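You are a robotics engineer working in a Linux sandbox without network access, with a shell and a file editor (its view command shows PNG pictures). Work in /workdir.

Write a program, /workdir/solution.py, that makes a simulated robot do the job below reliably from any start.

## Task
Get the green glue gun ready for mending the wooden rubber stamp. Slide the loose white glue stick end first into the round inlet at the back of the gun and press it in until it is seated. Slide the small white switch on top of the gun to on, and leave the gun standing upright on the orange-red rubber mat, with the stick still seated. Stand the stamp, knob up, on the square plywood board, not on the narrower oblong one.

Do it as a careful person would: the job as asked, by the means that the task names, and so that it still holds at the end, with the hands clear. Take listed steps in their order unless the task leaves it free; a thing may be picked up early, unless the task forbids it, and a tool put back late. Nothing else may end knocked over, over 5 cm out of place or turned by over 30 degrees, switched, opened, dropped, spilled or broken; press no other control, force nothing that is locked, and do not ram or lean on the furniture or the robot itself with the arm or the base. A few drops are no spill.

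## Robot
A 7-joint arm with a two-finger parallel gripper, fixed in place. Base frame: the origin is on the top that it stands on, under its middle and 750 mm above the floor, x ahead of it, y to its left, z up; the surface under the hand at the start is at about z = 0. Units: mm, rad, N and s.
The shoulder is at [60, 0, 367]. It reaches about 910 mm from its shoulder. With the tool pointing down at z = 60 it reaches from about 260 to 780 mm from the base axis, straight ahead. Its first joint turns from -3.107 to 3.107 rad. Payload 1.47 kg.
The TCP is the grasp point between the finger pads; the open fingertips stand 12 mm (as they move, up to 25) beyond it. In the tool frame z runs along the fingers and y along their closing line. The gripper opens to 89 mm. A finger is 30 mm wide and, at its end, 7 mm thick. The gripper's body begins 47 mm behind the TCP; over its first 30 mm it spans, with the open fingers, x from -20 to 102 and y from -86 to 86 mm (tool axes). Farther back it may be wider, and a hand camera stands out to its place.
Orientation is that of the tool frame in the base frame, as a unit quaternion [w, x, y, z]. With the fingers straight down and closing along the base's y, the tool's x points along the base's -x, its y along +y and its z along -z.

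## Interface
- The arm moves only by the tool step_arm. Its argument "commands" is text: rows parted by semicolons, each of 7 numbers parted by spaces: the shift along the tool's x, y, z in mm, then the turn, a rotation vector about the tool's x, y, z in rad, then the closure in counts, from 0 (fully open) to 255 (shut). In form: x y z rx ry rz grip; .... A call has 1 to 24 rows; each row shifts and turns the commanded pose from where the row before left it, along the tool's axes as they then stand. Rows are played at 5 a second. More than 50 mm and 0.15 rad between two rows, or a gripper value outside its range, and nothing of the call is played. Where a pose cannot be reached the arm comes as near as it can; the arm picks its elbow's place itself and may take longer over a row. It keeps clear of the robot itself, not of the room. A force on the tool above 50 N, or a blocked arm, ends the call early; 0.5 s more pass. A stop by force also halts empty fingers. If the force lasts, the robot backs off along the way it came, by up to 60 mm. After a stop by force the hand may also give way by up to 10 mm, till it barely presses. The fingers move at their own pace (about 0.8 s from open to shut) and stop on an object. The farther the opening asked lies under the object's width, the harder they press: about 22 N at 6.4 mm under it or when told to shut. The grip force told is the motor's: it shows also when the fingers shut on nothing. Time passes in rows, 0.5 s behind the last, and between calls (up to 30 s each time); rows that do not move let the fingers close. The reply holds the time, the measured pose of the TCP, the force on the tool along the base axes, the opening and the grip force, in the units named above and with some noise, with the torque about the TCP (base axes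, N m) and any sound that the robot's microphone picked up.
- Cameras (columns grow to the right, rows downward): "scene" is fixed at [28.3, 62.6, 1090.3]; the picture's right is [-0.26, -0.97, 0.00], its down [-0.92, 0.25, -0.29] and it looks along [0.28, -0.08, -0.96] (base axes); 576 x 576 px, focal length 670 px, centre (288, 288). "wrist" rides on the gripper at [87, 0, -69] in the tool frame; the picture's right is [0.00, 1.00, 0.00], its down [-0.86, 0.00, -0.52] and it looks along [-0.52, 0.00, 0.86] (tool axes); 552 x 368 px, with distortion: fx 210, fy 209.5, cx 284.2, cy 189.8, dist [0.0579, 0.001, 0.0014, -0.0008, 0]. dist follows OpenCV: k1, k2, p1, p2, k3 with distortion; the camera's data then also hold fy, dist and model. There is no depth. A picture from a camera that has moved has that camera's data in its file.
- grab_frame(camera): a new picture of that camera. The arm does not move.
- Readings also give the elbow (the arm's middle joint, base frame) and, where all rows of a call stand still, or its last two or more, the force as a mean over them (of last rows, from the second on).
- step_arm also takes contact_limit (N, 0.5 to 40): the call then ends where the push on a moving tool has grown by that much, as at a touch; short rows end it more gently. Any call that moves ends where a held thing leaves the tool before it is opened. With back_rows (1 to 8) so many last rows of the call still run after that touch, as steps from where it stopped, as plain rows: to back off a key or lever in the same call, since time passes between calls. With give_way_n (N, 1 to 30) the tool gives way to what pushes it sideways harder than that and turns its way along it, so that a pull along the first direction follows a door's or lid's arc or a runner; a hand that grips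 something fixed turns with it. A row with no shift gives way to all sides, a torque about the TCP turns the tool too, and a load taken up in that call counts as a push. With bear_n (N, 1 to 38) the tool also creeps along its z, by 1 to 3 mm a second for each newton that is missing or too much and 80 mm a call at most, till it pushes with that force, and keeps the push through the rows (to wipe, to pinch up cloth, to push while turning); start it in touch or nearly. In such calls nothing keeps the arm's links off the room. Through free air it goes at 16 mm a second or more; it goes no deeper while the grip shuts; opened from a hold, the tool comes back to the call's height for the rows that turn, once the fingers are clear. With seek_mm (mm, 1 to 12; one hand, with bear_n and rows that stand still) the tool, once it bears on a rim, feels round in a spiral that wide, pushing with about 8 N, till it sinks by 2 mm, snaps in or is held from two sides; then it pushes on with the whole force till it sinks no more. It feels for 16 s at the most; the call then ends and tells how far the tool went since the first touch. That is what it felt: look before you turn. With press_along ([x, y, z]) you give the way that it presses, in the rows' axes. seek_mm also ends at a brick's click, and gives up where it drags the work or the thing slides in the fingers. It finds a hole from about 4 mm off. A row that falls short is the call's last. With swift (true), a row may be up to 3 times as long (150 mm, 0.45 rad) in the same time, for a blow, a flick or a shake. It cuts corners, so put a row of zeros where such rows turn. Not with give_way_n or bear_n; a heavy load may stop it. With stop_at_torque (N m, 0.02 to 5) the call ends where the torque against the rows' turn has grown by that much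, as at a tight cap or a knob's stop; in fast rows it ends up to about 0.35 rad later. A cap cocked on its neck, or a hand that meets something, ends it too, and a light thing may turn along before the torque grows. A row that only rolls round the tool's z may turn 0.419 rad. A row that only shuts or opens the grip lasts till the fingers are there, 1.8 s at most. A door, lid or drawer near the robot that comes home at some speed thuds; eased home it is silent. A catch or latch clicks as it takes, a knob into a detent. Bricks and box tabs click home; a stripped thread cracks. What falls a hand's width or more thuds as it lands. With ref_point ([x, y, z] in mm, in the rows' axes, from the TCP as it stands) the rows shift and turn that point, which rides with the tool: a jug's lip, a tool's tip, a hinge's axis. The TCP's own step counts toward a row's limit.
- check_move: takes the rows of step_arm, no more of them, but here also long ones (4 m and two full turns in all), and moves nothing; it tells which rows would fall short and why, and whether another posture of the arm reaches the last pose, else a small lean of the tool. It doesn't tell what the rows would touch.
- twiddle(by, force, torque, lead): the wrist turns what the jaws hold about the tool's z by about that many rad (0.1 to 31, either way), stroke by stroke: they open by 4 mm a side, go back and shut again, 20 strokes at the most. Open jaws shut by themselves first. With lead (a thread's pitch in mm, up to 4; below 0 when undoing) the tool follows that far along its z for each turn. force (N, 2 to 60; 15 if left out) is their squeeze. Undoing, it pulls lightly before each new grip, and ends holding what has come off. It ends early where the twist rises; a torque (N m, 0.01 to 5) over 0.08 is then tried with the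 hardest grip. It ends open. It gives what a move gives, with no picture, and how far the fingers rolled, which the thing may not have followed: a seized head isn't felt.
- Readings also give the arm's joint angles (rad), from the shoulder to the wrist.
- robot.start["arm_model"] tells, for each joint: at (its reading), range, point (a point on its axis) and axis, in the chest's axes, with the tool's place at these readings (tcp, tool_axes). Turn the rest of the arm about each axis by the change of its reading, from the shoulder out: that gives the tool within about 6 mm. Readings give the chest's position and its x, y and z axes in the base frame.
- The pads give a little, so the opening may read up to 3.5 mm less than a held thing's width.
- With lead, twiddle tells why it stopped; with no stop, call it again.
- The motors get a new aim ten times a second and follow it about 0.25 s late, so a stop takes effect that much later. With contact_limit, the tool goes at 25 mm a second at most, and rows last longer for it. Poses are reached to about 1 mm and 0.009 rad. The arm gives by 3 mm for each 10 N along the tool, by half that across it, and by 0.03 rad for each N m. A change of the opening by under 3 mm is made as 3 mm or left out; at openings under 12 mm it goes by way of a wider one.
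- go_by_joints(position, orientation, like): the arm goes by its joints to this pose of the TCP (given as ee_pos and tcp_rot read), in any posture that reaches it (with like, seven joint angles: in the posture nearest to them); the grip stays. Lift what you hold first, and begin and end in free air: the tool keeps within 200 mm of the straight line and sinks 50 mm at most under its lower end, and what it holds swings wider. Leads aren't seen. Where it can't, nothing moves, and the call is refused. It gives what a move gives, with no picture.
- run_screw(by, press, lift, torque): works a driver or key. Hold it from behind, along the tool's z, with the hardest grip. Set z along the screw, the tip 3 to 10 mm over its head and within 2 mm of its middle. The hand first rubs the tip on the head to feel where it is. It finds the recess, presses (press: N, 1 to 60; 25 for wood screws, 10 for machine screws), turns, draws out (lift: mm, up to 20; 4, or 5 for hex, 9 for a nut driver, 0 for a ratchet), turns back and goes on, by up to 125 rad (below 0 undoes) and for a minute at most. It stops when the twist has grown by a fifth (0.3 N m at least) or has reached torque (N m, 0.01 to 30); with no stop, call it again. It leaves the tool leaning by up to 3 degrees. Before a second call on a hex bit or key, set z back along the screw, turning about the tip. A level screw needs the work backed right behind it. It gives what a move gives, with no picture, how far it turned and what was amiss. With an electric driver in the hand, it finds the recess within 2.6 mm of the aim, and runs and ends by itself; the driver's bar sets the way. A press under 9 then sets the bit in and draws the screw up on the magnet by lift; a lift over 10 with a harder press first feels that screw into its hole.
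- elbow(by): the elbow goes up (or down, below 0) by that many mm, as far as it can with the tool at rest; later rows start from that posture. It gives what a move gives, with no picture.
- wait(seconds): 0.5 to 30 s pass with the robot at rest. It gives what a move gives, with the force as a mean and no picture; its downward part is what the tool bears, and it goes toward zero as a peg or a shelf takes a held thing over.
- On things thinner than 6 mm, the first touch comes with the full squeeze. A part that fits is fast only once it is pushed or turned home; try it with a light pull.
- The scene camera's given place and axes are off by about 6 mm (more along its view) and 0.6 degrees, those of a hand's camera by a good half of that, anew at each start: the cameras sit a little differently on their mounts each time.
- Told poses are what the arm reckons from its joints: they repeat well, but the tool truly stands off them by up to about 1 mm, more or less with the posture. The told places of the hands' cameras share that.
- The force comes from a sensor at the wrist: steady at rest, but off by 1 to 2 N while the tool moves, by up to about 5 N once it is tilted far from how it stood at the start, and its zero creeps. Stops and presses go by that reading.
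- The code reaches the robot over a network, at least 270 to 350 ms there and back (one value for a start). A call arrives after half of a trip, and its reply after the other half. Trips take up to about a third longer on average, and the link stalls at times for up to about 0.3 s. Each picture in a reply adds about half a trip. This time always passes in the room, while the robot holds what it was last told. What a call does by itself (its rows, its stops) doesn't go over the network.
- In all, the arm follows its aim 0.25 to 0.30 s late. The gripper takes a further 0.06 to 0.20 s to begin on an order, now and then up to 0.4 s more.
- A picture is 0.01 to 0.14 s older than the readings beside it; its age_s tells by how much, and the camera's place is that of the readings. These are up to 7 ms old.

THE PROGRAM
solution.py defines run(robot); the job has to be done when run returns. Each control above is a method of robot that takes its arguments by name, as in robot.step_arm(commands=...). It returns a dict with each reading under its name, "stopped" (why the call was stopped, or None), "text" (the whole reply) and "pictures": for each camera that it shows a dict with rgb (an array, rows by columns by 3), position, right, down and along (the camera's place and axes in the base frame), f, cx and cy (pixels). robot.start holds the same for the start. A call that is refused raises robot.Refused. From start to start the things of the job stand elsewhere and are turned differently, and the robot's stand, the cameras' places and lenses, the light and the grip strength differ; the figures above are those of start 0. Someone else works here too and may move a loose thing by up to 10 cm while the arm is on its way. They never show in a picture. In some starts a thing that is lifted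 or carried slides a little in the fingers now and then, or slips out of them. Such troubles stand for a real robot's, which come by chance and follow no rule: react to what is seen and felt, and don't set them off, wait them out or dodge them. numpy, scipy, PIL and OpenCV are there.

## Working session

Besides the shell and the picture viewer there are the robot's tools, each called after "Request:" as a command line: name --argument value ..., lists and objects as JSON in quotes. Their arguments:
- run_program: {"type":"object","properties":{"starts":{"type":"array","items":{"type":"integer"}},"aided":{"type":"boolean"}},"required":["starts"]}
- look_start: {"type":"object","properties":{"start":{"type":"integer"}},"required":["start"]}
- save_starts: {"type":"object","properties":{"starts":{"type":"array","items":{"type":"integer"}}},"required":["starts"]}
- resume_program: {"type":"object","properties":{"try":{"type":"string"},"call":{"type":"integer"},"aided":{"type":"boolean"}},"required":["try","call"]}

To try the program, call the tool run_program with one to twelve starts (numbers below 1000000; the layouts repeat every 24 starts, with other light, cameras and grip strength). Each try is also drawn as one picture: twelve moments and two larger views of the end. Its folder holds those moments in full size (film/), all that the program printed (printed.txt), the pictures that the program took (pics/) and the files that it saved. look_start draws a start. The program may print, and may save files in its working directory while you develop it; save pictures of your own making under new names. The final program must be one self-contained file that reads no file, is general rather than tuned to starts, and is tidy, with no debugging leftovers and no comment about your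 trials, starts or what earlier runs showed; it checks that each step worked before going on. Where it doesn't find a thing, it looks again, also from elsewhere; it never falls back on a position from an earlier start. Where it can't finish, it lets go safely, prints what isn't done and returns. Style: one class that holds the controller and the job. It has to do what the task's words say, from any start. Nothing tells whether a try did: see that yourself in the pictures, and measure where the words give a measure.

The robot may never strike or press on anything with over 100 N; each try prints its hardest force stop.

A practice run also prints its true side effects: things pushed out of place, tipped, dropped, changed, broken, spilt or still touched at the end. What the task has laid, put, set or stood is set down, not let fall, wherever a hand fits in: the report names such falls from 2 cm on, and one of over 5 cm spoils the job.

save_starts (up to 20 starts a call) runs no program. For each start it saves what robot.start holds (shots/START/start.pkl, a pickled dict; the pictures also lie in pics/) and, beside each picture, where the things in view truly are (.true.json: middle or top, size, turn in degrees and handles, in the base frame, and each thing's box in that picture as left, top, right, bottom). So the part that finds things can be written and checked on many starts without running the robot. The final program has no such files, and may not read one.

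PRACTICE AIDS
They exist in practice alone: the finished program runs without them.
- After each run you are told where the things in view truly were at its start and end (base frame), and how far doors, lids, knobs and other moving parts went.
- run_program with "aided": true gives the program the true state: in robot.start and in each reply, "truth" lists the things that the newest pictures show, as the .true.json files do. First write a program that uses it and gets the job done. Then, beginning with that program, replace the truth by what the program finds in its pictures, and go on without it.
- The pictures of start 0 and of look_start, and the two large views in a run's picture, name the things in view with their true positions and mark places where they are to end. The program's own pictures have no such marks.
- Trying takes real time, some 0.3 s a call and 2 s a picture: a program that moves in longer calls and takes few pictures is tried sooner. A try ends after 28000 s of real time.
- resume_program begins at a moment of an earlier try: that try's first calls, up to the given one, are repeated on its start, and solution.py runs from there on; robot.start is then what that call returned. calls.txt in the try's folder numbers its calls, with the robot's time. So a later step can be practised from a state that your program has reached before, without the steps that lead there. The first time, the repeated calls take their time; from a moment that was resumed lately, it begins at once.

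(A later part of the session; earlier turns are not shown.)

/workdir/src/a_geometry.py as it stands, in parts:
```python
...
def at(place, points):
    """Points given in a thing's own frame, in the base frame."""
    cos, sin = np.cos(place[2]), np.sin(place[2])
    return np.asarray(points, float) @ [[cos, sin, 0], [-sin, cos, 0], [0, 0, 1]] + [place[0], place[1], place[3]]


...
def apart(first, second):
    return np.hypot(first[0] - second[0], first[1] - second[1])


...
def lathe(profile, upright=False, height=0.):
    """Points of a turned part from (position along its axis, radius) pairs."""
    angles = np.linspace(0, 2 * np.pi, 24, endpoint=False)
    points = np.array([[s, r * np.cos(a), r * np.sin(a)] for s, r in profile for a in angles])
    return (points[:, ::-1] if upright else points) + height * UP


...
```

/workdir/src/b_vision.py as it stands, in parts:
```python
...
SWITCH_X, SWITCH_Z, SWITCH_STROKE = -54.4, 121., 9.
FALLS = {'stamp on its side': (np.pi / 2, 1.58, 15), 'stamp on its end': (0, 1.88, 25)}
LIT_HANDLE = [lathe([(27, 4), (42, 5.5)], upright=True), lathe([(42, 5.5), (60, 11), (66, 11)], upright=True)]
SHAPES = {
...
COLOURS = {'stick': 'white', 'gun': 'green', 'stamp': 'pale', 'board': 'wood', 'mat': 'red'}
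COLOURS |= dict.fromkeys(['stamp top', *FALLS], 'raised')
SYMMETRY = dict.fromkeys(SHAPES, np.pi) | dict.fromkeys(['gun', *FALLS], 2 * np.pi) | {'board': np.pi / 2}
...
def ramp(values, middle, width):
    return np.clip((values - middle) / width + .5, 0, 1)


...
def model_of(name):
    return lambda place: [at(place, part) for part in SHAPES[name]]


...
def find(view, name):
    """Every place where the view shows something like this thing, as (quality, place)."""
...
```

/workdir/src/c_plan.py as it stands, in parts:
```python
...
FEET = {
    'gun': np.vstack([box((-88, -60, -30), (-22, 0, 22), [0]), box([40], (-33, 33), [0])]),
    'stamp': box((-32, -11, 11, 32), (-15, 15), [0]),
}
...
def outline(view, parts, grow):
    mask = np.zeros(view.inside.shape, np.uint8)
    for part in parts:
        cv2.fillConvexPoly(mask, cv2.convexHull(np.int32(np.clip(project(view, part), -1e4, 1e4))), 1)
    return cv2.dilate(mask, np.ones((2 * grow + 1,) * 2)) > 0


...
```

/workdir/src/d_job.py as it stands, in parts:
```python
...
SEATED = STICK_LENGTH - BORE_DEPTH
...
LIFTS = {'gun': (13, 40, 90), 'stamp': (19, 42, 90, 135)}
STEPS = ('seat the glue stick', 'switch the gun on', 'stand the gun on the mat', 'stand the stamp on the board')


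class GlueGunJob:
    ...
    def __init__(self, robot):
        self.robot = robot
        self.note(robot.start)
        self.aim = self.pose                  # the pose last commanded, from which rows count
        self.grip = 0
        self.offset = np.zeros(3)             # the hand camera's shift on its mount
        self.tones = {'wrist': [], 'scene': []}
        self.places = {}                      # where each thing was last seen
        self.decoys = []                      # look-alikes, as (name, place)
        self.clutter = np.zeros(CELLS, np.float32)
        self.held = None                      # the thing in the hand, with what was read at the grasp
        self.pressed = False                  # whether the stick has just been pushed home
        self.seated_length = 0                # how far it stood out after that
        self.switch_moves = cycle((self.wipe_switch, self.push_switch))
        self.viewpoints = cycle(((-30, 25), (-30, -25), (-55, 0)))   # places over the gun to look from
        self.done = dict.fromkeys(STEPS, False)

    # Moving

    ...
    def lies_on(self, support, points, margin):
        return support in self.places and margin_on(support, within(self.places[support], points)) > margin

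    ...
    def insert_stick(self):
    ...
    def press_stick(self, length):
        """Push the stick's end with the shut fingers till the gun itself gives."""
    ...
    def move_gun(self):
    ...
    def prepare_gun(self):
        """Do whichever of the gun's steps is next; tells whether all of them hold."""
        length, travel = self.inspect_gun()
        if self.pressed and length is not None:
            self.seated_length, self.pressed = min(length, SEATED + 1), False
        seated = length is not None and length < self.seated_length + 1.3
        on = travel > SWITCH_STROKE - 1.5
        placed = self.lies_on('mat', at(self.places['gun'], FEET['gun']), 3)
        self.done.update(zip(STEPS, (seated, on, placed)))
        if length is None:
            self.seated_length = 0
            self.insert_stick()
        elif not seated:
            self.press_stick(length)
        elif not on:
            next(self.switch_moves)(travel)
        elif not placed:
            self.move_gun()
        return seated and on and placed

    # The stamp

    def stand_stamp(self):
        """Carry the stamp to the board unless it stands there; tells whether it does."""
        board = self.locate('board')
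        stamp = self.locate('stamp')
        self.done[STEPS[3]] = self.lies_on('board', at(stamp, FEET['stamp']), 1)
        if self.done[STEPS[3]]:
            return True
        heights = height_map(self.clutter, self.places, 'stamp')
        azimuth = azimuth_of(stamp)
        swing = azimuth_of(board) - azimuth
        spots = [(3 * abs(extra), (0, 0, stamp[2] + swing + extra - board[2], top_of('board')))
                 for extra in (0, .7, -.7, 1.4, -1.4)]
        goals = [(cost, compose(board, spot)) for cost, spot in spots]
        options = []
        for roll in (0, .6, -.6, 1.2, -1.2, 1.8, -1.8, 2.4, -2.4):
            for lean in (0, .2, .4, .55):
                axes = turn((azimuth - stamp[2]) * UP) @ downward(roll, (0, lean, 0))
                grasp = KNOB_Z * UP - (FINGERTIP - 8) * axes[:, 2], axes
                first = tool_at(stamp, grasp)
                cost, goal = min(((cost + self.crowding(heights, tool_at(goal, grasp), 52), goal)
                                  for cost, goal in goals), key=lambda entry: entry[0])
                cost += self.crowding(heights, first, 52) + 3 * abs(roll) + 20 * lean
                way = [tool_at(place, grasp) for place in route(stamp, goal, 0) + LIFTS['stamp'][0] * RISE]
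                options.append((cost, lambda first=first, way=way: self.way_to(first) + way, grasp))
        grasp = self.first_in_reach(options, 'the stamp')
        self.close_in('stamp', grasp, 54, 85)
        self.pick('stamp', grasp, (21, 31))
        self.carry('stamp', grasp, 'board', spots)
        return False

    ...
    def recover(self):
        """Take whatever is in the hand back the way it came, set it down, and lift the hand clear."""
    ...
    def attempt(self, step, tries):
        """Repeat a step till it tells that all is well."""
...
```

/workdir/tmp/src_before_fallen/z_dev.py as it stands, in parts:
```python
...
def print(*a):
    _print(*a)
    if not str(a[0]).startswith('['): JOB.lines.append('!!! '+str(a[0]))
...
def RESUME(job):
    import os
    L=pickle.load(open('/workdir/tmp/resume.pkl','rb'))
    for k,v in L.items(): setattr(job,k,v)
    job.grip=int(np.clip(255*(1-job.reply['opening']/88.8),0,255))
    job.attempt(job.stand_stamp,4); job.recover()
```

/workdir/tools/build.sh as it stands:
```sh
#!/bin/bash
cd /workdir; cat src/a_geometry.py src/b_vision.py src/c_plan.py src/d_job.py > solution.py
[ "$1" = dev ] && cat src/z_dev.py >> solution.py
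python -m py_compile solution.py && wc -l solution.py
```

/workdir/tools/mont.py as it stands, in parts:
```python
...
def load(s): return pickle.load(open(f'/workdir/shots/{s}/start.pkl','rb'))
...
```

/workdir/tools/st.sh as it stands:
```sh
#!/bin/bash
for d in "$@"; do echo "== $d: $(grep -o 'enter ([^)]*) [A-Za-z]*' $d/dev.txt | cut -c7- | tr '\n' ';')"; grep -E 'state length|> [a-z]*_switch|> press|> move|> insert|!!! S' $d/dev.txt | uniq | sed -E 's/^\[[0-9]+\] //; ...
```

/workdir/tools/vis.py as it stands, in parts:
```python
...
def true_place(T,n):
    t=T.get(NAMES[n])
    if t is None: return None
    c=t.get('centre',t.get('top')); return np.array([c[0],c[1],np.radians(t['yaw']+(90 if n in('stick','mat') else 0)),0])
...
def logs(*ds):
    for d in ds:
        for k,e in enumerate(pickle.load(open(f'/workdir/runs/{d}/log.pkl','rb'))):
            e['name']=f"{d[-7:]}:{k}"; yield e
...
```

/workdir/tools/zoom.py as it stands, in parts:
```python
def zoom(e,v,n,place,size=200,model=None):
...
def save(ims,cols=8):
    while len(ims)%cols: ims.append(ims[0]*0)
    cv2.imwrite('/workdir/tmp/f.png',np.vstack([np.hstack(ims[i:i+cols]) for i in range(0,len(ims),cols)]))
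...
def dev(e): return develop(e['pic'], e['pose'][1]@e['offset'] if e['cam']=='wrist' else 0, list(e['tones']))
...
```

Request:
run_program --starts '[48,49,50,51,52,53,54,55,56,57,60,69]' --aided true

```text
start 48: the program ran to its end; ended at 291 s after 199 calls; force stops 0; side effects: none; picture: runs/030_start48/film.png
truly, at the start (base frame, mm): hot melt stick middle [318.0, 78.0, 5.0], turned -135.0 degrees; glue gun inlet top [472.0, -164.0, 95.0], turned 120.0 degrees; glue gun switch middle [507.0, -173.0, 117.0], slid to 0.0 (shut 0.0, open 9.0); rubber stamp middle [154.0, 327.0, 38.0], turned 56.0 degrees; plywood coaster blank middle [479.0, 204.0, 3.0], turned 72.0 degrees; glue gun middle [454.0, -159.0, 56.0], turned 165.0 degrees; iron rest top [187.0, -189.0, 6.0], turned 43.0 degrees; flat paste brush middle [547.0, 301.0, 87.0], turned 45.0 degrees; dryer switch middle [647.0, 53.0, 58.0], slid to 0.0 (shut 0.0, open 9.0); glue drip tile middle [503.0, 8.0, 3.0], turned 49.0 degrees; glue gun trigger middle [465.0, -162.0, 56.0], slid to -0.0 (shut 0.0, open 13.0); glue pump middle [698.0, 335.0, 166.0], slid to -0.0 (shut 0.0, open 13.0); craft dryer middle [665.0, 71.0, 27.0], turned 45.0 degrees; brush pot middle [566.0, 283.0, 40.0], turned 45.0 degrees
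truly, at the end (base frame, mm): hot melt stick middle [256.0, -241.0, 100.0], turned -121.0 degrees; glue gun inlet top [214.0, -214.0, 101.0], turned -100.0 degrees; glue gun switch middle [236.0, -228.0, 123.0], slid to 9.0 (shut 0.0, open 9.0); rubber stamp middle [480.0, 205.0, 43.0], turned -72.0 degrees; plywood coaster blank middle [479.0, 204.0, 3.0], turned 72.0 degrees; glue gun middle [197.0, -204.0, 62.0], turned 148.0 degrees; iron rest top [187.0, -189.0, 6.0], turned 43.0 degrees; silicone iron rest middle [187.0, -189.0, 3.0], turned 43.0 degrees
truly, parts that move: glue gun switch slides from 0 (shut) to 9 (open) mm: 0 at the start, 0 to 9 on the way, 9 at the end; dryer switch slides from 0 (shut) to 9 (open) mm: 0 at the start, 0 to 0 on the way, 0 at the end; glue gun trigger slides from 0 (shut) to 13 (open) mm: -0 at the start, -0 to -0 on the way, -0 at the end; glue pump slides from 0 (shut) to 13 (open) mm: -0 at the start, -0 to -0 on the way, -0 at the end
The job is done.

start 49: the program ran to its end; ended at 555 s after 394 calls; force stops 0; side effects: none; picture: runs/030_start49/film.png
truly, at the start (base frame, mm): hot melt stick middle [220.0, 280.0, 5.0], turned -90.0 degrees; glue gun inlet top [421.0, 196.0, 95.0], turned -26.0 degrees; glue gun switch middle [455.0, 184.0, 117.0], slid to 0.0 (shut 0.0, open 9.0); rubber stamp middle [84.0, 427.0, 38.0], turned -9.0 degrees; plywood coaster blank middle [256.0, 376.0, 3.0], turned -151.0 degrees; glue gun middle [402.0, 201.0, 56.0], turned 162.0 degrees; iron rest top [350.0, -36.0, 6.0], turned -152.0 degrees; silicone iron rest middle [350.0, -36.0, 3.0], turned -152.0 degrees; glue gun trigger middle [413.0, 198.0, 56.0], slid to -0.0 (shut 0.0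, open 13.0)
truly, at the end (base frame, mm): hot melt stick middle [458.0, 16.0, 95.0], turned -95.0 degrees; glue gun inlet top [407.0, 28.0, 98.0], turned -14.0 degrees; glue gun switch middle [434.0, 21.0, 118.0], slid to 9.0 (shut 0.0, open 9.0); rubber stamp middle [255.0, 376.0, 43.0], turned -33.0 degrees; plywood coaster blank middle [256.0, 376.0, 3.0], turned -152.0 degrees; glue gun middle [387.0, 33.0, 60.0], turned 166.0 degrees; iron rest top [349.0, -35.0, 6.0], turned -151.0 degrees; glue drip tile middle [400.0, 362.0, 3.0], turned 94.0 degrees; brush pot middle [250.0, 600.0, 40.0], turned 90.0 degrees; glue gun trigger middle [398.0, 30.0, 59.0], slid to -0.0 (shut 0.0, open 13.0); craft dryer middle [470.0, 520.0, 27.0], turned 90.0 degrees
truly, parts that move: glue gun switch slides from 0 (shut) to 9 (open) mm: 0 at the start, 0 to 9 on the way, 9 at the end; glue gun trigger slides from 0 (shut) to 13 (open) mm: -0 at the start, -0 to -0 on the way, -0 at the end; dryer switch slides from 0 (shut) to 9 (open) mm: 0 at the start, 0 to 0 on the way, 0 at the end
Setback: the gun has slid in the fingers.
Not done: switch the gun on, stand the gun on the mat.

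start 50: the program ran to its end; ended at 290 s after 190 calls; force stops 0; side effects: none; picture: runs/030_start50/film.png
truly, at the start (base frame, mm): hot melt stick middle [283.0, 42.0, 5.0], turned -135.0 degrees; glue gun inlet top [391.0, -129.0, 95.0], turned 22.0 degrees; glue gun switch middle [425.0, -116.0, 117.0], slid to 0.0 (shut 0.0, open 9.0); rubber stamp middle [219.0, 246.0, 38.0], turned 1.0 degrees; plywood coaster blank middle [422.0, 149.0, 3.0], turned -93.0 degrees; glue gun middle [374.0, -137.0, 56.0], turned -159.0 degrees; iron rest top [112.0, -226.0, 6.0], turned 143.0 degrees
truly, at the end (base frame, mm): hot melt stick middle [173.0, -188.0, 100.0], turned -56.0 degrees; glue gun inlet top [130.0, -215.0, 101.0], turned -15.0 degrees; glue gun switch middle [153.0, -200.0, 123.0], slid to 9.0 (shut 0.0, open 9.0); rubber stamp middle [420.0, 149.0, 43.0], turned -35.0 degrees; plywood coaster blank middle [422.0, 149.0, 3.0], turned -93.0 degrees; glue gun middle [114.0, -225.0, 62.0], turned -147.0 degrees; iron rest top [112.0, -226.0, 6.0], turned 143.0 degrees; glue gun trigger middle [124.0, -219.0, 62.0], slid to -0.0 (shut 0.0, open 13.0); silicone iron rest middle [112.0, -226.0, 3.0], turned 143.0 degrees
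truly, parts that move: glue gun switch slides from 0 (shut) to 9 (open) mm: 0 at the start, 0 to 9 on the way, 9 at the end; glue gun trigger slides from 0 (shut) to 13 (open) mm: -0 at the start, -0 to -0 on the way, -0 at the end; dryer switch slides from 0 (shut) to 9 (open) mm: 0 at the start, 0 to 0 on the way, 0 at the end
The job is done.

start 51: the program ran to its end; ended at 270 s after 184 calls; force stops 0; side effects: none; picture: runs/030_start51/film.png
truly, at the start (base frame, mm): hot melt stick middle [280.0, -220.0, 5.0], turned 180.0 degrees; glue gun inlet top [150.0, -378.0, 95.0], turned 63.0 degrees; glue gun switch middle [118.0, -360.0, 117.0], slid to 0.0 (shut 0.0, open 9.0); rubber stamp middle [502.0, -142.0, 38.0], turned -26.0 degrees; plywood coaster blank middle [420.0, -252.0, 3.0], turned 52.0 degrees; glue gun middle [166.0, -387.0, 56.0], turned -29.0 degrees; iron rest top [-4.0, -220.0, 6.0], turned 98.0 degrees
truly, at the end (base frame, mm): hot melt stick middle [-70.0, -252.0, 100.0], turned 114.0 degrees; glue gun inlet top [-24.0, -232.0, 101.0], turned -104.0 degrees; glue gun switch middle [-49.0, -243.0, 123.0], slid to 9.0 (shut 0.0, open 9.0); rubber stamp middle [421.0, -253.0, 43.0], turned -44.0 degrees; plywood coaster blank middle [420.0, -252.0, 3.0], turned 52.0 degrees; glue gun middle [-7.0, -225.0, 62.0], turned 23.0 degrees; silicone iron rest middle [-4.0, -220.0, 3.0], turned 98.0 degrees
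truly, parts that move: glue gun switch slides from 0 (shut) to 9 (open) mm: 0 at the start, 0 to 9 on the way, 9 at the end; dryer switch slides from 0 (shut) to 9 (open) mm: 0 at the start, 0 to 0 on the way, 0 at the end; glue gun trigger slides from 0 (shut) to 13 (open) mm: -0 at the start, -0 to -0 on the way, -0 at the end
[252]   see #44 stamp False q=0.53 shift 0.0 err [ 1.3 -0.5  1.3]
The job is done.

start 52: the program ran to its end; ended at 285 s after 210 calls; force stops 0; side effects: none; picture: runs/030_start52/film.png
truly, at the start (base frame, mm): hot melt stick middle [318.0, 78.0, 5.0], turned -135.0 degrees; glue gun inlet top [431.0, -173.0, 95.0], turned -166.0 degrees; glue gun switch middle [397.0, -185.0, 117.0], slid to 0.0 (shut 0.0, open 9.0); rubber stamp middle [194.0, 148.0, 38.0], turned -145.0 degrees; plywood coaster blank middle [198.0, 325.0, 3.0], turned 9.0 degrees; glue gun middle [448.0, -166.0, 56.0], turned 19.0 degrees; iron rest top [156.0, -227.0, 6.0], turned 122.0 degrees; flat paste brush middle [547.0, 301.0, 87.0], turned 45.0 degrees
truly, at the end (base frame, mm): hot melt stick middle [222.0, -200.0, 100.0], turned 104.0 degrees; glue gun inlet top [174.0, -214.0, 101.0], turned 15.0 degrees; glue gun switch middle [200.0, -207.0, 123.0], slid to 9.0 (shut 0.0, open 9.0); rubber stamp middle [196.0, 325.0, 43.0], turned -125.0 degrees; plywood coaster blank middle [198.0, 325.0, 3.0], turned 9.0 degrees; glue gun middle [156.0, -219.0, 62.0], turned -165.0 degrees; iron rest top [156.0, -227.0, 6.0], turned 122.0 degrees; silicone iron rest middle [156.0, -227.0, 3.0], turned 122.0 degrees
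truly, parts that move: glue gun switch slides from 0 (shut) to 9 (open) mm: 0 at the start, 0 to 9 on the way, 9 at the end; dryer switch slides from 0 (shut) to 9 (open) mm: 0 at the start, 0 to 0 on the way, 0 at the end; glue gun trigger slides from 0 (shut) to 13 (open) mm: -0 at the start, -0 to -0 on the way, -0 at the end
The job is done.

start 53: the program ran to its end; ended at 256 s after 178 calls; force stops 0; side effects: none; picture: runs/030_start53/film.png
truly, at the start (base frame, mm): hot melt stick middle [177.0, -205.0, 5.0], turned -135.0 degrees; glue gun inlet top [242.0, -386.0, 95.0], turned 137.0 degrees; glue gun switch middle [215.0, -411.0, 117.0], slid to 0.0 (shut 0.0, open 9.0); rubber stamp middle [235.0, 20.0, 38.0], turned 129.0 degrees; plywood coaster blank middle [268.0, -81.0, 3.0], turned -146.0 degrees; glue gun middle [256.0, -373.0, 56.0], turned 42.0 degrees; iron rest top [54.0, -330.0, 6.0], turned -22.0 degrees
truly, at the end (base frame, mm): hot melt stick middle [31.0, -394.0, 100.0], turned 161.0 degrees; glue gun inlet top [49.0, -347.0, 101.0], turned -85.0 degrees; glue gun switch middle [40.0, -372.0, 123.0], slid to 9.0 (shut 0.0, open 9.0); rubber stamp middle [266.0, -83.0, 43.0], turned 102.0 degrees; plywood coaster blank middle [268.0, -82.0, 3.0], turned -146.0 degrees; glue gun middle [55.0, -329.0, 62.0], turned 71.0 degrees; silicone iron rest middle [54.0, -330.0, 3.0], turned -22.0 degrees
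truly, parts that move: glue gun switch slides from 0 (shut) to 9 (open) mm: 0 at the start, 0 to 9 on the way, 9 at the end; dryer switch slides from 0 (shut) to 9 (open) mm: 0 at the start, 0 to 0 on the way, 0 at the end; glue pump slides from 0 (shut) to 13 (open) mm: -0 at the start, -0 to -0 on the way, -0 at the end; glue gun trigger slides from 0 (shut) to 13 (open) mm: -0 at the start, -0 to -0 on the way, -0 at the end
The job is done.

start 54: the program ran to its end; ended at 276 s after 196 calls; force stops 0; side effects: none; picture: runs/030_start54/film.png
truly, at the start (base frame, mm): hot melt stick middle [177.0, -205.0, 5.0], turned -135.0 degrees; glue gun inlet top [276.0, -434.0, 95.0], turned -137.0 degrees; glue gun switch middle [251.0, -461.0, 117.0], slid to 0.0 (shut 0.0, open 9.0); rubber stamp middle [318.0, 31.0, 38.0], turned 95.0 degrees; plywood coaster blank middle [488.0, -96.0, 3.0], turned -81.0 degrees; glue gun middle [288.0, -420.0, 56.0], turned 47.0 degrees; iron rest top [-12.0, -470.0, 6.0], turned -18.0 degrees
truly, at the end (base frame, mm): hot melt stick middle [-9.0, -539.0, 100.0], turned -179.0 degrees; glue gun inlet top [-9.0, -489.0, 101.0], turned 131.0 degrees; glue gun switch middle [-9.0, -516.0, 123.0], slid to 9.0 (shut 0.0, open 9.0); rubber stamp middle [488.0, -97.0, 43.0], turned 77.0 degrees; plywood coaster blank middle [488.0, -96.0, 3.0], turned -81.0 degrees; glue gun middle [-10.0, -470.0, 62.0], turned 91.0 degrees; silicone iron rest middle [-12.0, -470.0, 3.0], turned -18.0 degrees
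truly, parts that move: glue gun switch slides from 0 (shut) to 9 (open) mm: 0 at the start, 0 to 9 on the way, 9 at the end; dryer switch slides from 0 (shut) to 9 (open) mm: 0 at the start, 0 to 0 on the way, 0 at the end; glue pump slides from 0 (shut) to 13 (open) mm: -0 at the start, -0 to -0 on the way, -0 at the end; glue gun trigger slides from 0 (shut) to 13 (open) mm: -0 at the start, -0 to -0 on the way, -0 at the end
The job is done.

start 55: the program ran to its end; ended at 260 s after 200 calls; force stops 0; side effects: none; picture: runs/030_start55/film.png
truly, at the start (base frame, mm): hot melt stick middle [270.0, -120.0, 5.0], turned -90.0 degrees; glue gun inlet top [539.0, -252.0, 95.0], turned 163.0 degrees; glue gun switch middle [504.0, -243.0, 117.0], slid to 0.0 (shut 0.0, open 9.0); rubber stamp middle [338.0, 15.0, 38.0], turned 111.0 degrees; plywood coaster blank middle [200.0, 24.0, 3.0], turned -118.0 degrees; glue gun middle [558.0, -256.0, 56.0], turned -15.0 degrees; iron rest top [235.0, -368.0, 6.0], turned -171.0 degrees
truly, at the end (base frame, mm): hot melt stick middle [264.0, -430.0, 100.0], turned -156.0 degrees; glue gun inlet top [245.0, -384.0, 101.0], turned -22.0 degrees; glue gun switch middle [255.0, -409.0, 123.0], slid to 9.0 (shut 0.0, open 9.0); rubber stamp middle [202.0, 25.0, 43.0], turned 118.0 degrees; plywood coaster blank middle [200.0, 24.0, 3.0], turned -118.0 degrees; glue gun middle [237.0, -367.0, 62.0], turned 113.0 degrees; silicone iron rest middle [235.0, -368.0, 3.0], turned -171.0 degrees
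truly, parts that move: glue gun switch slides from 0 (shut) to 9 (open) mm: 0 at the start, 0 to 9 on the way, 9 at the end; glue gun trigger slides from 0 (shut) to 13 (open) mm: -0 at the start, -0 to -0 on the way, -0 at the end; dryer switch slides from 0 (shut) to 9 (open) mm: 0 at the start, 0 to 0 on the way, 0 at the end; glue pump slides from 0 (shut) to 13 (open) mm: -0 at the start, -0 to -0 on the way, -0 at the end; ink pad lid turns from 0 (shut) to 180 (open) degrees: 180 at the start, 180 to 180 on the way, 180 at the end
The job is done.

start 56: the program ran to its end; ended at 282 s after 195 calls; force stops 0; side effects: none; picture: runs/030_start56/film.png
truly, at the start (base frame, mm): hot melt stick middle [177.0, -205.0, 5.0], turned -135.0 degrees; glue gun inlet top [237.0, -491.0, 95.0], turned 143.0 degrees; glue gun switch middle [259.0, -519.0, 117.0], slid to 0.0 (shut 0.0, open 9.0); rubber stamp middle [269.0, -231.0, 38.0], turned -133.0 degrees; plywood coaster blank middle [279.0, -36.0, 3.0], turned -90.0 degrees; glue gun middle [224.0, -477.0, 56.0], turned 129.0 degrees; iron rest top [-6.0, -362.0, 6.0], turned 176.0 degrees; silicone iron rest middle [-6.0, -362.0, 3.0], turned 176.0 degrees
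truly, at the end (base frame, mm): hot melt stick middle [-8.0, -430.0, 100.0], turned -179.0 degrees; glue gun inlet top [-7.0, -380.0, 101.0], turned -96.0 degrees; glue gun switch middle [-7.0, -407.0, 123.0], slid to 9.0 (shut 0.0, open 9.0); rubber stamp middle [277.0, -36.0, 43.0], turned -94.0 degrees; plywood coaster blank middle [279.0, -36.0, 3.0], turned -90.0 degrees; glue gun middle [-7.0, -361.0, 62.0], turned 90.0 degrees; iron rest top [-6.0, -362.0, 6.0], turned 176.0 degrees; silicone iron rest middle [-6.0, -362.0, 3.0], turned 176.0 degrees
truly, parts that move: glue gun switch slides from 0 (shut) to 9 (open) mm: 0 at the start, 0 to 9 on the way, 9 at the end; glue gun trigger slides from 0 (shut) to 13 (open) mm: -0 at the start, -0 to -0 on the way, -0 at the end; dryer switch slides from 0 (shut) to 9 (open) mm: 0 at the start, 0 to 0 on the way, 0 at the end; glue pump slides from 0 (shut) to 13 (open) mm: -0 at the start, -0 to -0 on the way, -0 at the end
The job is done.

start 57: the program ran to its end; ended at 275 s after 194 calls; force stops 0; side effects: none; picture: runs/030_start57/film.png
truly, at the start (base frame, mm): hot melt stick middle [270.0, -120.0, 5.0], turned -90.0 degrees; glue gun inlet top [409.0, -214.0, 95.0], turned -20.0 degrees; glue gun switch middle [444.0, -224.0, 117.0], slid to 0.0 (shut 0.0, open 9.0); rubber stamp middle [74.0, -223.0, 38.0], turned 151.0 degrees; plywood coaster blank middle [258.0, -8.0, 3.0], turned 12.0 degrees; glue gun middle [391.0, -209.0, 56.0], turned 163.0 degrees; iron rest top [332.0, -414.0, 6.0], turned 63.0 degrees; silicone iron rest middle [332.0, -414.0, 3.0], turned 63.0 degrees; glue gun trigger middle [402.0, -212.0, 56.0], slid to -0.0 (shut 0.0, open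 13.0)
truly, at the end (base frame, mm): hot melt stick middle [397.0, -439.0, 100.0], turned 67.0 degrees; glue gun inlet top [350.0, -420.0, 101.0], turned 15.0 degrees; glue gun switch middle [376.0, -430.0, 123.0], slid to 9.0 (shut 0.0, open 9.0); rubber stamp middle [255.0, -7.0, 43.0], turned -126.0 degrees; plywood coaster blank middle [258.0, -8.0, 3.0], turned 12.0 degrees; glue gun middle [333.0, -413.0, 62.0], turned 158.0 degrees; iron rest top [332.0, -414.0, 6.0], turned 63.0 degrees; silicone iron rest middle [332.0, -414.0, 3.0], turned 63.0 degrees
truly, parts that move: glue gun switch slides from 0 (shut) to 9 (open) mm: 0 at the start, 0 to 9 on the way, 9 at the end; glue gun trigger slides from 0 (shut) to 13 (open) mm: -0 at the start, -0 to -0 on the way, -0 at the end; dryer switch slides from 0 (shut) to 9 (open) mm: 0 at the start, 0 to 0 on the way, 0 at the end; glue pump slides from 0 (shut) to 13 (open) mm: -0 at the start, -0 to -0 on the way, -0 at the end
The job is done.

start 60: the program ran to its end; ended at 315 s after 214 calls; force stops 0; side effects: none; picture: runs/030_start60/film.png
truly, at the start (base frame, mm): hot melt stick middle [270.0, -120.0, 5.0], turned -90.0 degrees; glue gun inlet top [436.0, -181.0, 95.0], turned 44.0 degrees; glue gun switch middle [463.0, -156.0, 117.0], slid to 0.0 (shut 0.0, open 9.0); rubber stamp middle [158.0, -224.0, 38.0], turned -131.0 degrees; plywood coaster blank middle [165.0, 330.0, 3.0], turned 106.0 degrees; glue gun middle [422.0, -194.0, 56.0], turned -138.0 degrees; iron rest top [390.0, -378.0, 6.0], turned -99.0 degrees; glue pump middle [356.0, 330.0, 166.0], slid to -0.0 (shut 0.0, open 13.0); flat paste brush middle [274.0, 200.0, 87.0], turned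 90.0 degrees; dryer switch middle [520.0, 95.0, 58.0], slid to 0.0 (shut 0.0, open 9.0); glue pump bottle middle [370.0, 330.0, 67.0], turned -90.0 degrees; brush pot middle [300.0, 200.0, 40.0], turned 90.0 degrees
truly, at the end (base frame, mm): hot melt stick middle [460.0, -391.0, 100.0], turned -98.0 degrees; glue gun inlet top [411.0, -383.0, 101.0], turned -41.0 degrees; glue gun switch middle [437.0, -387.0, 123.0], slid to 9.0 (shut 0.0, open 9.0); rubber stamp middle [163.0, 330.0, 43.0], turned 7.0 degrees; plywood coaster blank middle [165.0, 330.0, 3.0], turned 106.0 degrees; glue gun middle [392.0, -380.0, 62.0], turned 171.0 degrees; silicone iron rest middle [390.0, -378.0, 3.0], turned -99.0 degrees; glue drip tile middle [450.0, -38.0, 3.0], turned 94.0 degrees
truly, parts that move: glue gun switch slides from 0 (shut) to 9 (open) mm: 0 at the start, 0 to 9 on the way, 9 at the end; glue pump slides from 0 (shut) to 13 (open) mm: -0 at the start, -0 to -0 on the way, -0 at the end; dryer switch slides from 0 (shut) to 9 (open) mm: 0 at the start, 0 to 0 on the way, 0 at the end; glue gun trigger slides from 0 (shut) to 13 (open) mm: -0 at the start, -0 to -0 on the way, -0 at the end; ink pad lid turns from 0 (shut) to 180 (open) degrees: 180 at the start, 180 to 180 on the way, 180 at the end; shavings drawer slides from 0 (shut) to 50 (open) mm: 0 at the start, 0 to 0 on the way, 0 at the end
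The job is done.

start 69: the program ran to its end; ended at 276 s after 202 calls; force stops 0; side effects: none; picture: runs/030_start69/film.png
truly, at the start (base frame, mm): hot melt stick middle [270.0, -120.0, 5.0], turned -90.0 degrees; glue gun inlet top [423.0, -212.0, 95.0], turned -169.0 degrees; glue gun switch middle [388.0, -220.0, 117.0], slid to 0.0 (shut 0.0, open 9.0); rubber stamp middle [0.0, -197.0, 38.0], turned 69.0 degrees; plywood coaster blank middle [312.0, 22.0, 3.0], turned -140.0 degrees; glue gun middle [441.0, -207.0, 56.0], turned 13.0 degrees; iron rest top [364.0, -441.0, 6.0], turned 117.0 degrees; silicone iron rest middle [364.0, -441.0, 3.0], turned 117.0 degrees
truly, at the end (base frame, mm): hot melt stick middle [298.0, -455.0, 100.0], turned 103.0 degrees; glue gun inlet top [347.0, -445.0, 101.0], turned 174.0 degrees; glue gun switch middle [320.0, -451.0, 123.0], slid to 9.0 (shut 0.0, open 9.0); rubber stamp middle [309.0, 22.0, 43.0], turned -139.0 degrees; plywood coaster blank middle [312.0, 22.0, 3.0], turned -140.0 degrees; glue gun middle [365.0, -440.0, 62.0], turned 13.0 degrees; iron rest top [364.0, -441.0, 6.0], turned 117.0 degrees; silicone iron rest middle [364.0, -441.0, 3.0], turned 117.0 degrees
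truly, parts that move: glue gun switch slides from 0 (shut) to 9 (open) mm: 0 at the start, 0 to 9 on the way, 9 at the end; dryer switch slides from 0 (shut) to 9 (open) mm: 0 at the start, 0 to 0 on the way, 0 at the end; glue pump slides from 0 (shut) to 13 (open) mm: -0 at the start, -0 to -0 on the way, -0 at the end; glue gun trigger slides from 0 (shut) to 13 (open) mm: -0 at the start, -0 to -0 on the way, -0 at the end
The job is done.
```

```bash
cd /workdir; grep -n -A46 "> move_gun" runs/030_start49/dev.txt | cut -c1-170 | head -64; tools/st.sh runs/030_start49 | cut -c1-1200
```

```text
38:[131] > move_gun
39-[140]   cord anchor [803.4 146.3   0. ] winding 11.7
40-[143]   see #22 mat True q=0.93 shift 0.5 err [-1.3  0.8 -0.1]
41-[143]   plan the way to the mat checks 1 cost 44.8
42-[151]   see #23 gun True q=0.96 shift 0.1 err [-0.4  0.5  0.2]
43-[163]   picked gun 29.6 [441.8 188.4  87.3] polar [ 2.4 -0.   0. ] j [ 0.8  0.4 -0.3  2.4  0.3  0.4 -2.6]
44-[163]   inhand #24 gun [43.7 -0.7 31.3] tilt 0 op 29.6
45-[163]   plan the way to the mat checks 1 cost 44.8 lift 19.0 19.0 turn -30.0 from [401.2 201.4] mid [396.8  70.9] to [350.1 -34.5]
46-[166]   inhand #25 gun [43.6  0.5 30.2] tilt 0 op 29.6 F [0.1, 0.0, -2.9] keep 1.00
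47-[168]   inhand #26 gun [44.3 -0.7 31.6] tilt 0 op 29.6 F [0.2, 0.5, -2.5] keep 1.00
48-[170]   inhand #27 gun [42.7 -0.8 36.2] tilt 2 op 29.6 F [0.5, 0.4, -2.7] keep 0.90
49-[172]   inhand #28 gun [42.6 -0.9 35.9] tilt 3 op 29.6 F [0.3, 0.7, -2.7] keep 0.89
50-[174]   inhand #29 gun [42.4 -0.5 35.9] tilt 3 op 29.6 F [0.3, 0.4, -2.7] keep 0.89
51-[176]   inhand #30 gun [42.7  0.2 35.7] tilt 3 op 29.6 F [0.4, 0.6, -2.7] keep 0.89
52-[178]   inhand #31 gun [42.5 -0.4 36.1] tilt 3 op 29.6 F [0.5, 0.6, -2.6] keep 0.89
53-[180]   inhand #32 gun [41.6 -0.3 39.8] tilt 4 op 29.6 F [0.0, 0.5, -2.9] keep 0.81
54-[180]   slid 29.6 [418.2   3.6 105.6]
55-[182]    reply [418.6   4.  105.5] F [0.7, 0.5, -2.4] op 29.6 stopped in row 2: the force on the tool changed by as much as was aske []
56-!!! Setback: the gun has slid in the fingers.
57-[187] > recover
58-[187]   unwind [ 0.6 -0.1 -0.6  2.6 -0.1  0.6 -2.4]
59-[199]   see #33 gun True q=0.86 shift 4.7 err [-2.8 -1.2  0.6]
60-[202]   see #34 gun True q=0.76 shift 1.3 err [-2.7 -2.5  0.3]
61-[202] state length 48.2 true 51.4 switch 6.0 true 9.0 tilt 5
62-[202] > press_stick
63-[221]   see #35 gun True q=0.81 shift 0.9 err [-3.2 -3.5 -0.4]
64-[221] state length 43.1 true 46.7 switch 6.0 true 9.0 tilt 5
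65-[221] > push_switch
66-[242]   see #36 gun True q=0.84 shift 4.4 err [-2.6  1.6  0.7]
67-[242] state length 43.2 true 47.3 switch 7.1 true 9.0 tilt 3
68-[242] > wipe_switch
69-[250]    reply [434.8  15.1 147.1] F [0.4, 0.2, 0.4] op 0.0 stopped in row 6: the force on the tool changed by as much as was aske []
70-[260]   see #37 gun True q=0.85 shift 1.0 err [-1.8  1.   0.3]
71-[260] state length 44.1 true 47.3 switch 6.6 true 9.0 tilt 3
72-[260] > push_switch
73-[281]   see #38 gun True q=0.84 shift 1.2 err [-2.3 -0.1 -0.3]
74-[281] state length 42.6 true 46.3 switch 6.9 true 9.0 tilt 3
75-[281] > wipe_switch
76-[293]    reply [435.1  15.1 147.3] F [0.5, 0.3, 0.2] op 0.0 stopped in row 5: the force on the tool changed by as much as was aske []
77-[302]   see #39 gun True q=0.85 shift 0.5 err [-2.5  1.4  0.7]
78-[302] state length 42.8 true 46.6 switch 6.9 true 9.0 tilt 3
79-[302] > push_switch
80-[320]   see #40 gun True q=0.86 shift 1.3 err [-1.6  0.4 -0.5]
81-[320] state length 43.4 true 46.3 switch 6.4 true 9.0 tilt 3
82-[320] > wipe_switch
83-[328]    reply [434.9  16.9 147.2] F [0.3, 0.4, 0.3] op 0.0 stopped in row 6: the force on the tool changed by as much as was aske []
84-[337]   see #41 gun True q=0.84 shift 0.5 err [-2.1  0.2 -1. ]
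== runs/030_start49: (0, 0.2) True;
L None/-222.5 s-0.1/0.0 |> insert_stick|L 54.1/56.0 s0.1/0.0 |> press_stick|L 43.7/43.6 s-0.5/0.0 |> wipe_switch|L 43.1/43.3 s8.9/9.0 |> move_gun|!!! the gun has slid in the fingers.|L 48.2/51.4 s6.0/9.0 tilt 5|> press_stick|L 43.1/46.7 s6.0/9.0 tilt 5|> push_switch|L 43.2/47.3 s7.1/9.0 tilt 3|> wipe_switch|L 44.1/47.3 s6.6/9.0 tilt 3|> push_switch|L 42.6/46.3 s6.9/9.0 tilt 3|> wipe_switch|L 42.8/46.6 s6.9/9.0 tilt 3|> push_switch|L 43.4/46.3 s6.4/9.0 tilt 3|> wipe_switch|L 42.6/46.3 s7.0/9.0 tilt 3|> push_switch|L 43.0/47.5 s7.1/9.0 tilt 3|> wipe_switch|L 43.9/47.5 s6.6/9.0 tilt 3|> push_switch|L 42.9/47.5 s7.0/9.0 tilt 3|> wipe_switch|L 42.6/47.3 s7.1/9.0 tilt 3|> push_switch|L 43.0/46.5 s6.6/9.0 tilt 3|> wipe_switch|L 42.0/46.3 s6.9/9.0 tilt 3|> push_switch|L 41.5/46.3 s7.1/9.0 tilt 3|> wipe_switch|L 42.7/46.3 s6.5/9.0 tilt 3|> push_switch|
```

```bash
cd /workdir && python3 - <<'E'
p='src/d_job.py'; s=open(p).read()
def rep(a,b):
    global s
    assert s.count(a)==1,(a,s.count(a)); s=s.replace(a,b)
rep("""STEPS = ('seat the glue stick', 'switch the gun on', 'stand the gun on the mat', 'stand the stamp on the board')
""","""STEPS = SEAT, SWITCH, PLACE, STAND_UP = (
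    'seat the glue stick', 'switch the gun on', 'stand the gun on the mat', 'stand the stamp on the board')
""")
rep("""        self.done = dict.fromkeys(STEPS, False)
""","""        self.done = dict.fromkeys(STEPS, False)
        self.tries = dict.fromkeys(STEPS, 0)
""")
a=s.index("        seated = length is not None and length <"); b=s.index("    # The stamp\n")
s=s[:a]+'''        self.done[SEAT] = length is not None and length < self.seated_length + 1.3
        self.done[SWITCH] = travel > SWITCH_STROKE - 1.5
        self.done[PLACE] = self.lies_on('mat', at(self.places['gun'], FEET['gun']), 3)
        undone = [step for step in (SEAT, SWITCH, PLACE) if not self.done[step]]
        if length is None:
            self.seated_length = 0
            self.insert_stick()
        elif undone:
            step = min(undone, key=lambda step: self.tries[step] // 5)
            if PLACE in undone and self.tries[PLACE] and length < SEATED + 10:
                step = PLACE    # a gun that was set down on the way may stand askew, which spoils the measures
            self.tries[step] += 1
            if step == SEAT:
                self.press_stick(length)
            elif step == SWITCH:
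                (self.wipe_switch if self.tries[step] % 2 else self.push_switch)(travel)
            else:
                self.move_gun()
        return not undone

'''+s[b:]
rep("        self.switch_moves = cycle((self.wipe_switch, self.push_switch))\n","")
s=s.replace("STEPS[3]","STAND_UP")
open(p,'w').write(s)
p='src/z_dev.py'; s=open(p).read()
rep("    job.attempt(job.stand_stamp,4); job.recover()\n","""    for n in job.todo: job.attempt(getattr(job,n),7)
    job.recover(); print(job.done)
""")
open(p,'w').write(s)
E
cat > tools/mkresume.py <<'E'
exec(open("/workdir/tools/vis.py").read())
d,k=sys.argv[1],int(sys.argv[2]); e=list(logs(d))[k]; c,_=pickle.load(open(f'/workdir/runs/{d}/clutter.pkl','rb'))
D=dict(offset=e['offset'],places=e['places'],clutter=c,tones={'wrist':list(e['tones']),'scene':[]},todo=sys.argv[3].split(','))
if len(sys.argv)>4: D.update(eval(sys.argv[4]))
pickle.dump(D,open('/workdir/tmp/resume.pkl','wb'))
E
python3 tools/mkresume.py 030_start49 33 prepare_gun "dict(seated_length=43.7,tries={'seat the glue stick':1,'switch the gun on':1,'stand the gun on the mat':1,'stand the stamp on the board':0})"; tools/build.sh dev; awk '$2>184 && $2<200' runs/030_start49/calls.txt | tr '\n' ';'
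```

```text
1213 solution.py
131 185.1 s step_arm;132 186.9 s step_arm;133 188.6 s step_arm;134 192.2 s go_by_joints;135 192.5 s check_move;136 197.6 s step_arm;137 199.2 s step_arm;138 199.5 s grab_frame;
```

Request:
resume_program --try "030_start49" --call 134 --aided true

```text
start 49: the program ran to its end; ended at 284 s after 66 calls; force stops 0; side effects: none; picture: runs/031_start49/film.png
truly, at the start (base frame, mm): hot melt stick middle [220.0, 280.0, 5.0], turned -90.0 degrees; glue gun inlet top [421.0, 196.0, 95.0], turned -26.0 degrees; glue gun switch middle [455.0, 184.0, 117.0], slid to 0.0 (shut 0.0, open 9.0); rubber stamp middle [84.0, 427.0, 38.0], turned -9.0 degrees; plywood coaster blank middle [256.0, 376.0, 3.0], turned -151.0 degrees; glue gun middle [402.0, 201.0, 56.0], turned 162.0 degrees; iron rest top [350.0, -36.0, 6.0], turned -152.0 degrees; silicone iron rest middle [350.0, -36.0, 3.0], turned -152.0 degrees; glue gun trigger middle [413.0, 198.0, 56.0], slid to -0.0 (shut 0.0, open 13.0)
truly, at the end (base frame, mm): hot melt stick middle [384.0, -89.0, 100.0], turned -144.0 degrees; glue gun inlet top [354.0, -49.0, 101.0], turned -118.0 degrees; glue gun switch middle [371.0, -70.0, 123.0], slid to 9.0 (shut 0.0, open 9.0); rubber stamp middle [84.0, 427.0, 38.0], turned -9.0 degrees; plywood coaster blank middle [256.0, 376.0, 3.0], turned -151.0 degrees; glue gun middle [342.0, -35.0, 62.0], turned 129.0 degrees; silicone iron rest middle [350.0, -36.0, 3.0], turned -152.0 degrees
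truly, parts that move: glue gun switch slides from 0 (shut) to 9 (open) mm: 0 at the start, 0 to 9 on the way, 9 at the end; glue gun trigger slides from 0 (shut) to 13 (open) mm: -0 at the start, -0 to -0 on the way, -0 at the end; dryer switch slides from 0 (shut) to 9 (open) mm: 0 at the start, 0 to 0 on the way, 0 at the end
[246]   see #13 mat False q=0.01 shift 0.0 err [-1.5  0.2 -0.1]
{'seat the glue stick': np.True_, 'switch the gun on': np.True_, 'stand the gun on the mat': np.True_, 'stand the stamp on the board': False}
```

```bash
cd /workdir && cut -c1-150 runs/031_start49/dev.txt
```

```text
[199]   see #0 gun True q=0.81 shift 5.8 err [-3.7 -2.4  0.1]
[203]   see #1 gun True q=0.90 shift 0.9 err [-3.1 -1.7  0.9]
[203] state length 49.9 true 51.4 switch 5.9 true 9.0 tilt 5
[203] > move_gun
[212]   cord anchor [789.8  18.    0. ] winding 21.6
[216]   see #4 mat True q=0.73 shift 0.7 err [-1.5  0.2 -0.1]
[216]   plan the way to the mat checks 1 cost 35.3
[224]   see #5 gun True q=0.85 shift 0.9 err [-2.5 -2.4  0.3]
[233]   picked gun 30.4 [429.5  14.3  86.6] polar [ 2.7 -0.  -0. ] j [ 0.3  0.3 -0.3  2.6  0.2  0.3 -2.9]
[233]   inhand #6 gun [45.6 -2.3 24.5] tilt 4 op 30.4
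[233]   plan the way to the mat checks 1 cost 35.3 lift 19.0 19.0 turn -41.5 from [389.2  30.3] mid [371.   -4.2] to [349.4 -34.6]
[235]   inhand #7 gun [45.6 -2.2 24.1] tilt 4 op 30.4 F [0.5, 0.1, -2.7] keep 1.00
[237]   inhand #8 gun [45.9 -2.  23.8] tilt 4 op 30.4 F [1.2, 0.3, -2.4] keep 0.99
[239]   inhand #9 gun [45.5 -1.1 23.8] tilt 4 op 30.4 F [0.9, 0.7, -2.9] keep 0.99
[241]   inhand #10 gun [45.8 -2.1 23.9] tilt 4 op 30.4 F [0.8, 0.5, -2.8] keep 0.99
[243]   inhand #11 gun [45.9 -1.9 23.7] tilt 4 op 30.4 F [0.9, 0.8, -2.7] keep 0.99
[246]   inhand #12 gun [45.1 -1.1 24.6] tilt 3 op 29.6 F [1.9, 1.0, -2.9] keep 0.97
[246]   inhand #13 gun [45.1 -1.2 25.6] tilt 3 op 29.6
[246]   see #13 mat False q=0.01 shift 0.0 err [-1.5  0.2 -0.1]
[250]    reply [370.2 -72.5  92.5] F [1.6, 1.1, -2.5] op 29.6 stopped in row 6: the force on the tool changed by as much as was aske []
[258]   see #14 gun True q=0.88 shift 6.8 err [-1.2  0.7  0.2]
[258] state length 49.1 true 48.6 switch 8.8 true 9.0 tilt 0
[258] > press_stick
[278]   see #15 gun True q=0.87 shift 2.0 err [-0.5  0.9 -0.8]
[278] state length 43.2 true 43.4 switch 9.0 true 9.0 tilt 0
[278] > recover
[278]   unwind [ 0.2 -0.6 -0.5  2.8 -0.3  0.9 -2.2]
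!!! {'seat the glue stick': np.True_, 'switch the gun on': np.True_, 'stand the gun on the mat': np.True_, 'stand the stamp on the board': False}
[284] real 214.0
```

```bash
cd /workdir && python3 - <<'E'
p='src/b_vision.py'; s=open(p).read()
def rep(a,b):
    global s
    assert s.count(a)==1,(a,s.count(a)); s=s.replace(a,b)
rep("LIT_HANDLE = [lathe([(27, 4), (42, 5.5)], upright=True), lathe([(42, 5.5), (60, 11), (66, 11)], upright=True)]",
    "HANDLE = [lathe([(22, 6.5), (40, 6.5)], upright=True), lathe([(40, 6.5), (60, 13), (68, 12), (73, 8)], upright=True)]")
s=s.replace("LIT_HANDLE","HANDLE")
rep("COLOURS |= dict.fromkeys(['stamp top', *FALLS], 'raised')","COLOURS |= {'stamp top': 'raised'} | dict.fromkeys(FALLS, 'fallen')")
open(p,'w').write(s)
E
cat > tmp/a.py <<'E'
exec(open("/workdir/tools/vis.py").read()); exec(open('/workdir/tools/zoom.py').read())
import time
def add(v,board):
    v.colour['fallen']=np.where(outline(v,model_of('board')(board),1),ramp(v.colour['raised'],.5,.3),v.colour['pale'])
ims=[]
for d,ks,c in (('021_start0',(54,55,56,57,59),(459,212)),('028_start36',(41,42,43,44,46),(275,-265))):
  L=list(logs(d))
  for k in ks:
    e=L[k]; v=dev(e); t=time.time(); add(v,true_place(e['truth'],'board'))
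    R=sorted([(q,n,p) for n in FALLS for q,p in find(v,n)],key=lambda r:-r[0])
    up=max([q for q,p in find(v,'stamp') if apart(p,c)<60]+[0])
    print(d,k,f'up {up:.2f}',[(round(q,2),n[13:],round(apart(p,c)),round(np.degrees(p[2]))) for q,n,p in R[:4]],f'{time.time()-t:.1f}s')
    q,n,p=max([r for r in R if apart(r[2],c)<50],key=lambda r:r[0],default=R[0])
    v.colour['wood']=v.colour['fallen']
    ims.append(zoom(e,v,n,p,150)[150:450])
save(ims,10)
E
python3 tmp/a.py | sed 's/np.float64//g'
```

```text
021_start0 54 up 0.00 [(0.64, 'side', 2, 335), (0.44, 'end', 7, 331), (0.24, 'side', 797, 270), (0.23, 'side', 339, 149)] 1.2s
021_start0 55 up 0.00 [(0.66, 'side', 2, 335), (0.45, 'end', 7, 330), (0.28, 'end', 338, 73), (0.25, 'side', 339, 148)] 1.0s
021_start0 56 up 0.00 [(0.69, 'side', 3, 335), (0.68, 'side', 3, 336), (0.52, 'end', 544, 238), (0.37, 'end', 8, 334)] 1.2s
021_start0 57 up 0.00 [(0.7, 'side', 2, 339), (0.4, 'end', 0, 341), (0.1, 'end', 315, 188), (-0.04, 'side', 166, 101)] 0.5s
021_start0 59 up 0.00 [(0.62, 'side', 3, 335), (0.43, 'end', 5, 326), (0.24, 'side', 340, 151), (0.19, 'end', 338, 80)] 1.3s
028_start36 41 up 0.03 [(0.81, 'end', 1, 254), (0.14, 'side', 10, 267), (0.14, 'end', 404, 272), (0.11, 'side', 397, 258)] 1.1s
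028_start36 42 up 0.00 [(0.74, 'end', 1, 253), (0.26, 'side', 327, 273), (0.13, 'end', 316, 191), (0.1, 'side', 276, 115)] 0.7s
028_start36 43 up 0.17 [(0.87, 'end', 3, 256), (0.42, 'side', 6, 259), (0.38, 'side', 553, 16), (0.36, 'side', 806, 174)] 0.7s
028_start36 44 up 0.07 [(0.95, 'end', 4, 256), (0.44, 'side', 2, 257), (0.38, 'side', 451, 170), (0.31, 'end', 655, 2)] 1.6s
028_start36 46 up 0.00 [(0.8, 'end', 2, 255), (0.33, 'end', 456, 142), (0.12, 'side', 468, 180), (0.1, 'side', 17, 261)] 0.7s
```

View /workdir/tmp/f.png

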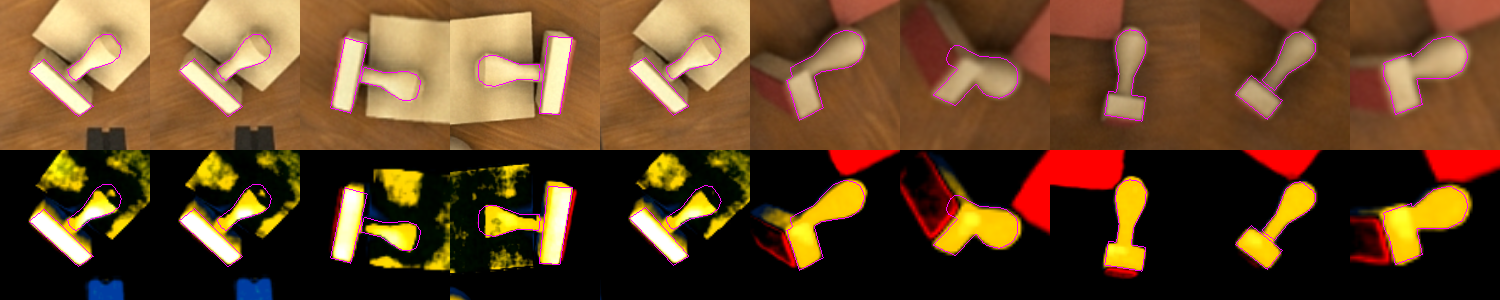

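```bash
cd /workdir && cat > tmp/b.py <<'E'
exec(open("/workdir/tools/vis.py").read()); exec(open('/workdir/tools/zoom.py').read())
import os
def add(v,board):
    v.colour['fallen']=np.where(outline(v,model_of('board')(board),1),ramp(v.colour['raised'],.5,.3),v.colour['pale'])
out=[]
for d in sorted(glob.glob('runs/02[78]_*')+glob.glob('runs/030_*'))[int(sys.argv[1])::2]:
  d=os.path.basename(d)
  if d in('028_start36',): continue
  for e in logs(d):
    if e['name'] and e['cam']=='wrist' and 'rubber stamp' in e['truth'] and not e['held'] and 'board' in e['places'] and e['pose'][0][2]>200 and apart(e['pose'][0],true_place(e['truth'],'stamp'))<120:
        v=dev(e); add(v,e['places']['board']); c=true_place(e['truth'],'stamp')
        R=sorted([(q,n,p) for n in FALLS for q,p in find(v,n) if apart(p,c)<220],key=lambda r:-r[0])
        if R: out.append((round(float(R[0][0]),2),e['name'],R[0][1][13:],round(apart(R[0][2],c)),'onboard' if apart(c,e['places']['board'])<20 else ''))
out.sort(reverse=True); print(len(out),out[:12])
E
(python3 tmp/b.py 0 & python3 tmp/b.py 1; wait)
```

```text
52 [(0.47, 'start26:47', 'side', 188, 'onboard'), (0.46, 'start52:53', 'side', 13, 'onboard'), (0.46, 'start26:48', 'side', 187, 'onboard'), (0.44, 'start48:40', 'side', 209, ''), (0.41, 'start52:54', 'side', 12, 'onboard'), (0.4, 'start46:41', 'end', 23, ''), (0.39, 'start60:42', 'end', 34, 'onboard'), (0.38, 'start60:41', 'end', 34, 'onboard'), (0.36, 'start38:43', 'end', 11, 'onboard'), (0.34, 'start56:40', 'end', 13, ''), (0.33, 'start38:42', 'end', 9, 'onboard'), (0.33, 'start28:61', 'side', 12, 'onboard')]
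58 [(0.49, 'start37:41', 'end', 19, ''), (0.44, 'start43:9', 'side', 20, ''), (0.42, 'start55:45', 'side', 18, ''), (0.42, 'start35:9', 'side', 18, ''), (0.41, 'start33:47', 'end', 52, 'onboard'), (0.41, 'start29:41', 'end', 15, ''), (0.4, 'start31:45', 'side', 18, ''), (0.34, 'start31:46', 'end', 12, ''), (0.33, 'start33:48', 'end', 47, 'onboard'), (0.31, 'start55:46', 'end', 12, ''), (0.3, 'start69:39', 'side', 5, ''), (0.3, 'start53:42', 'side', 21, 'onboard')]
```

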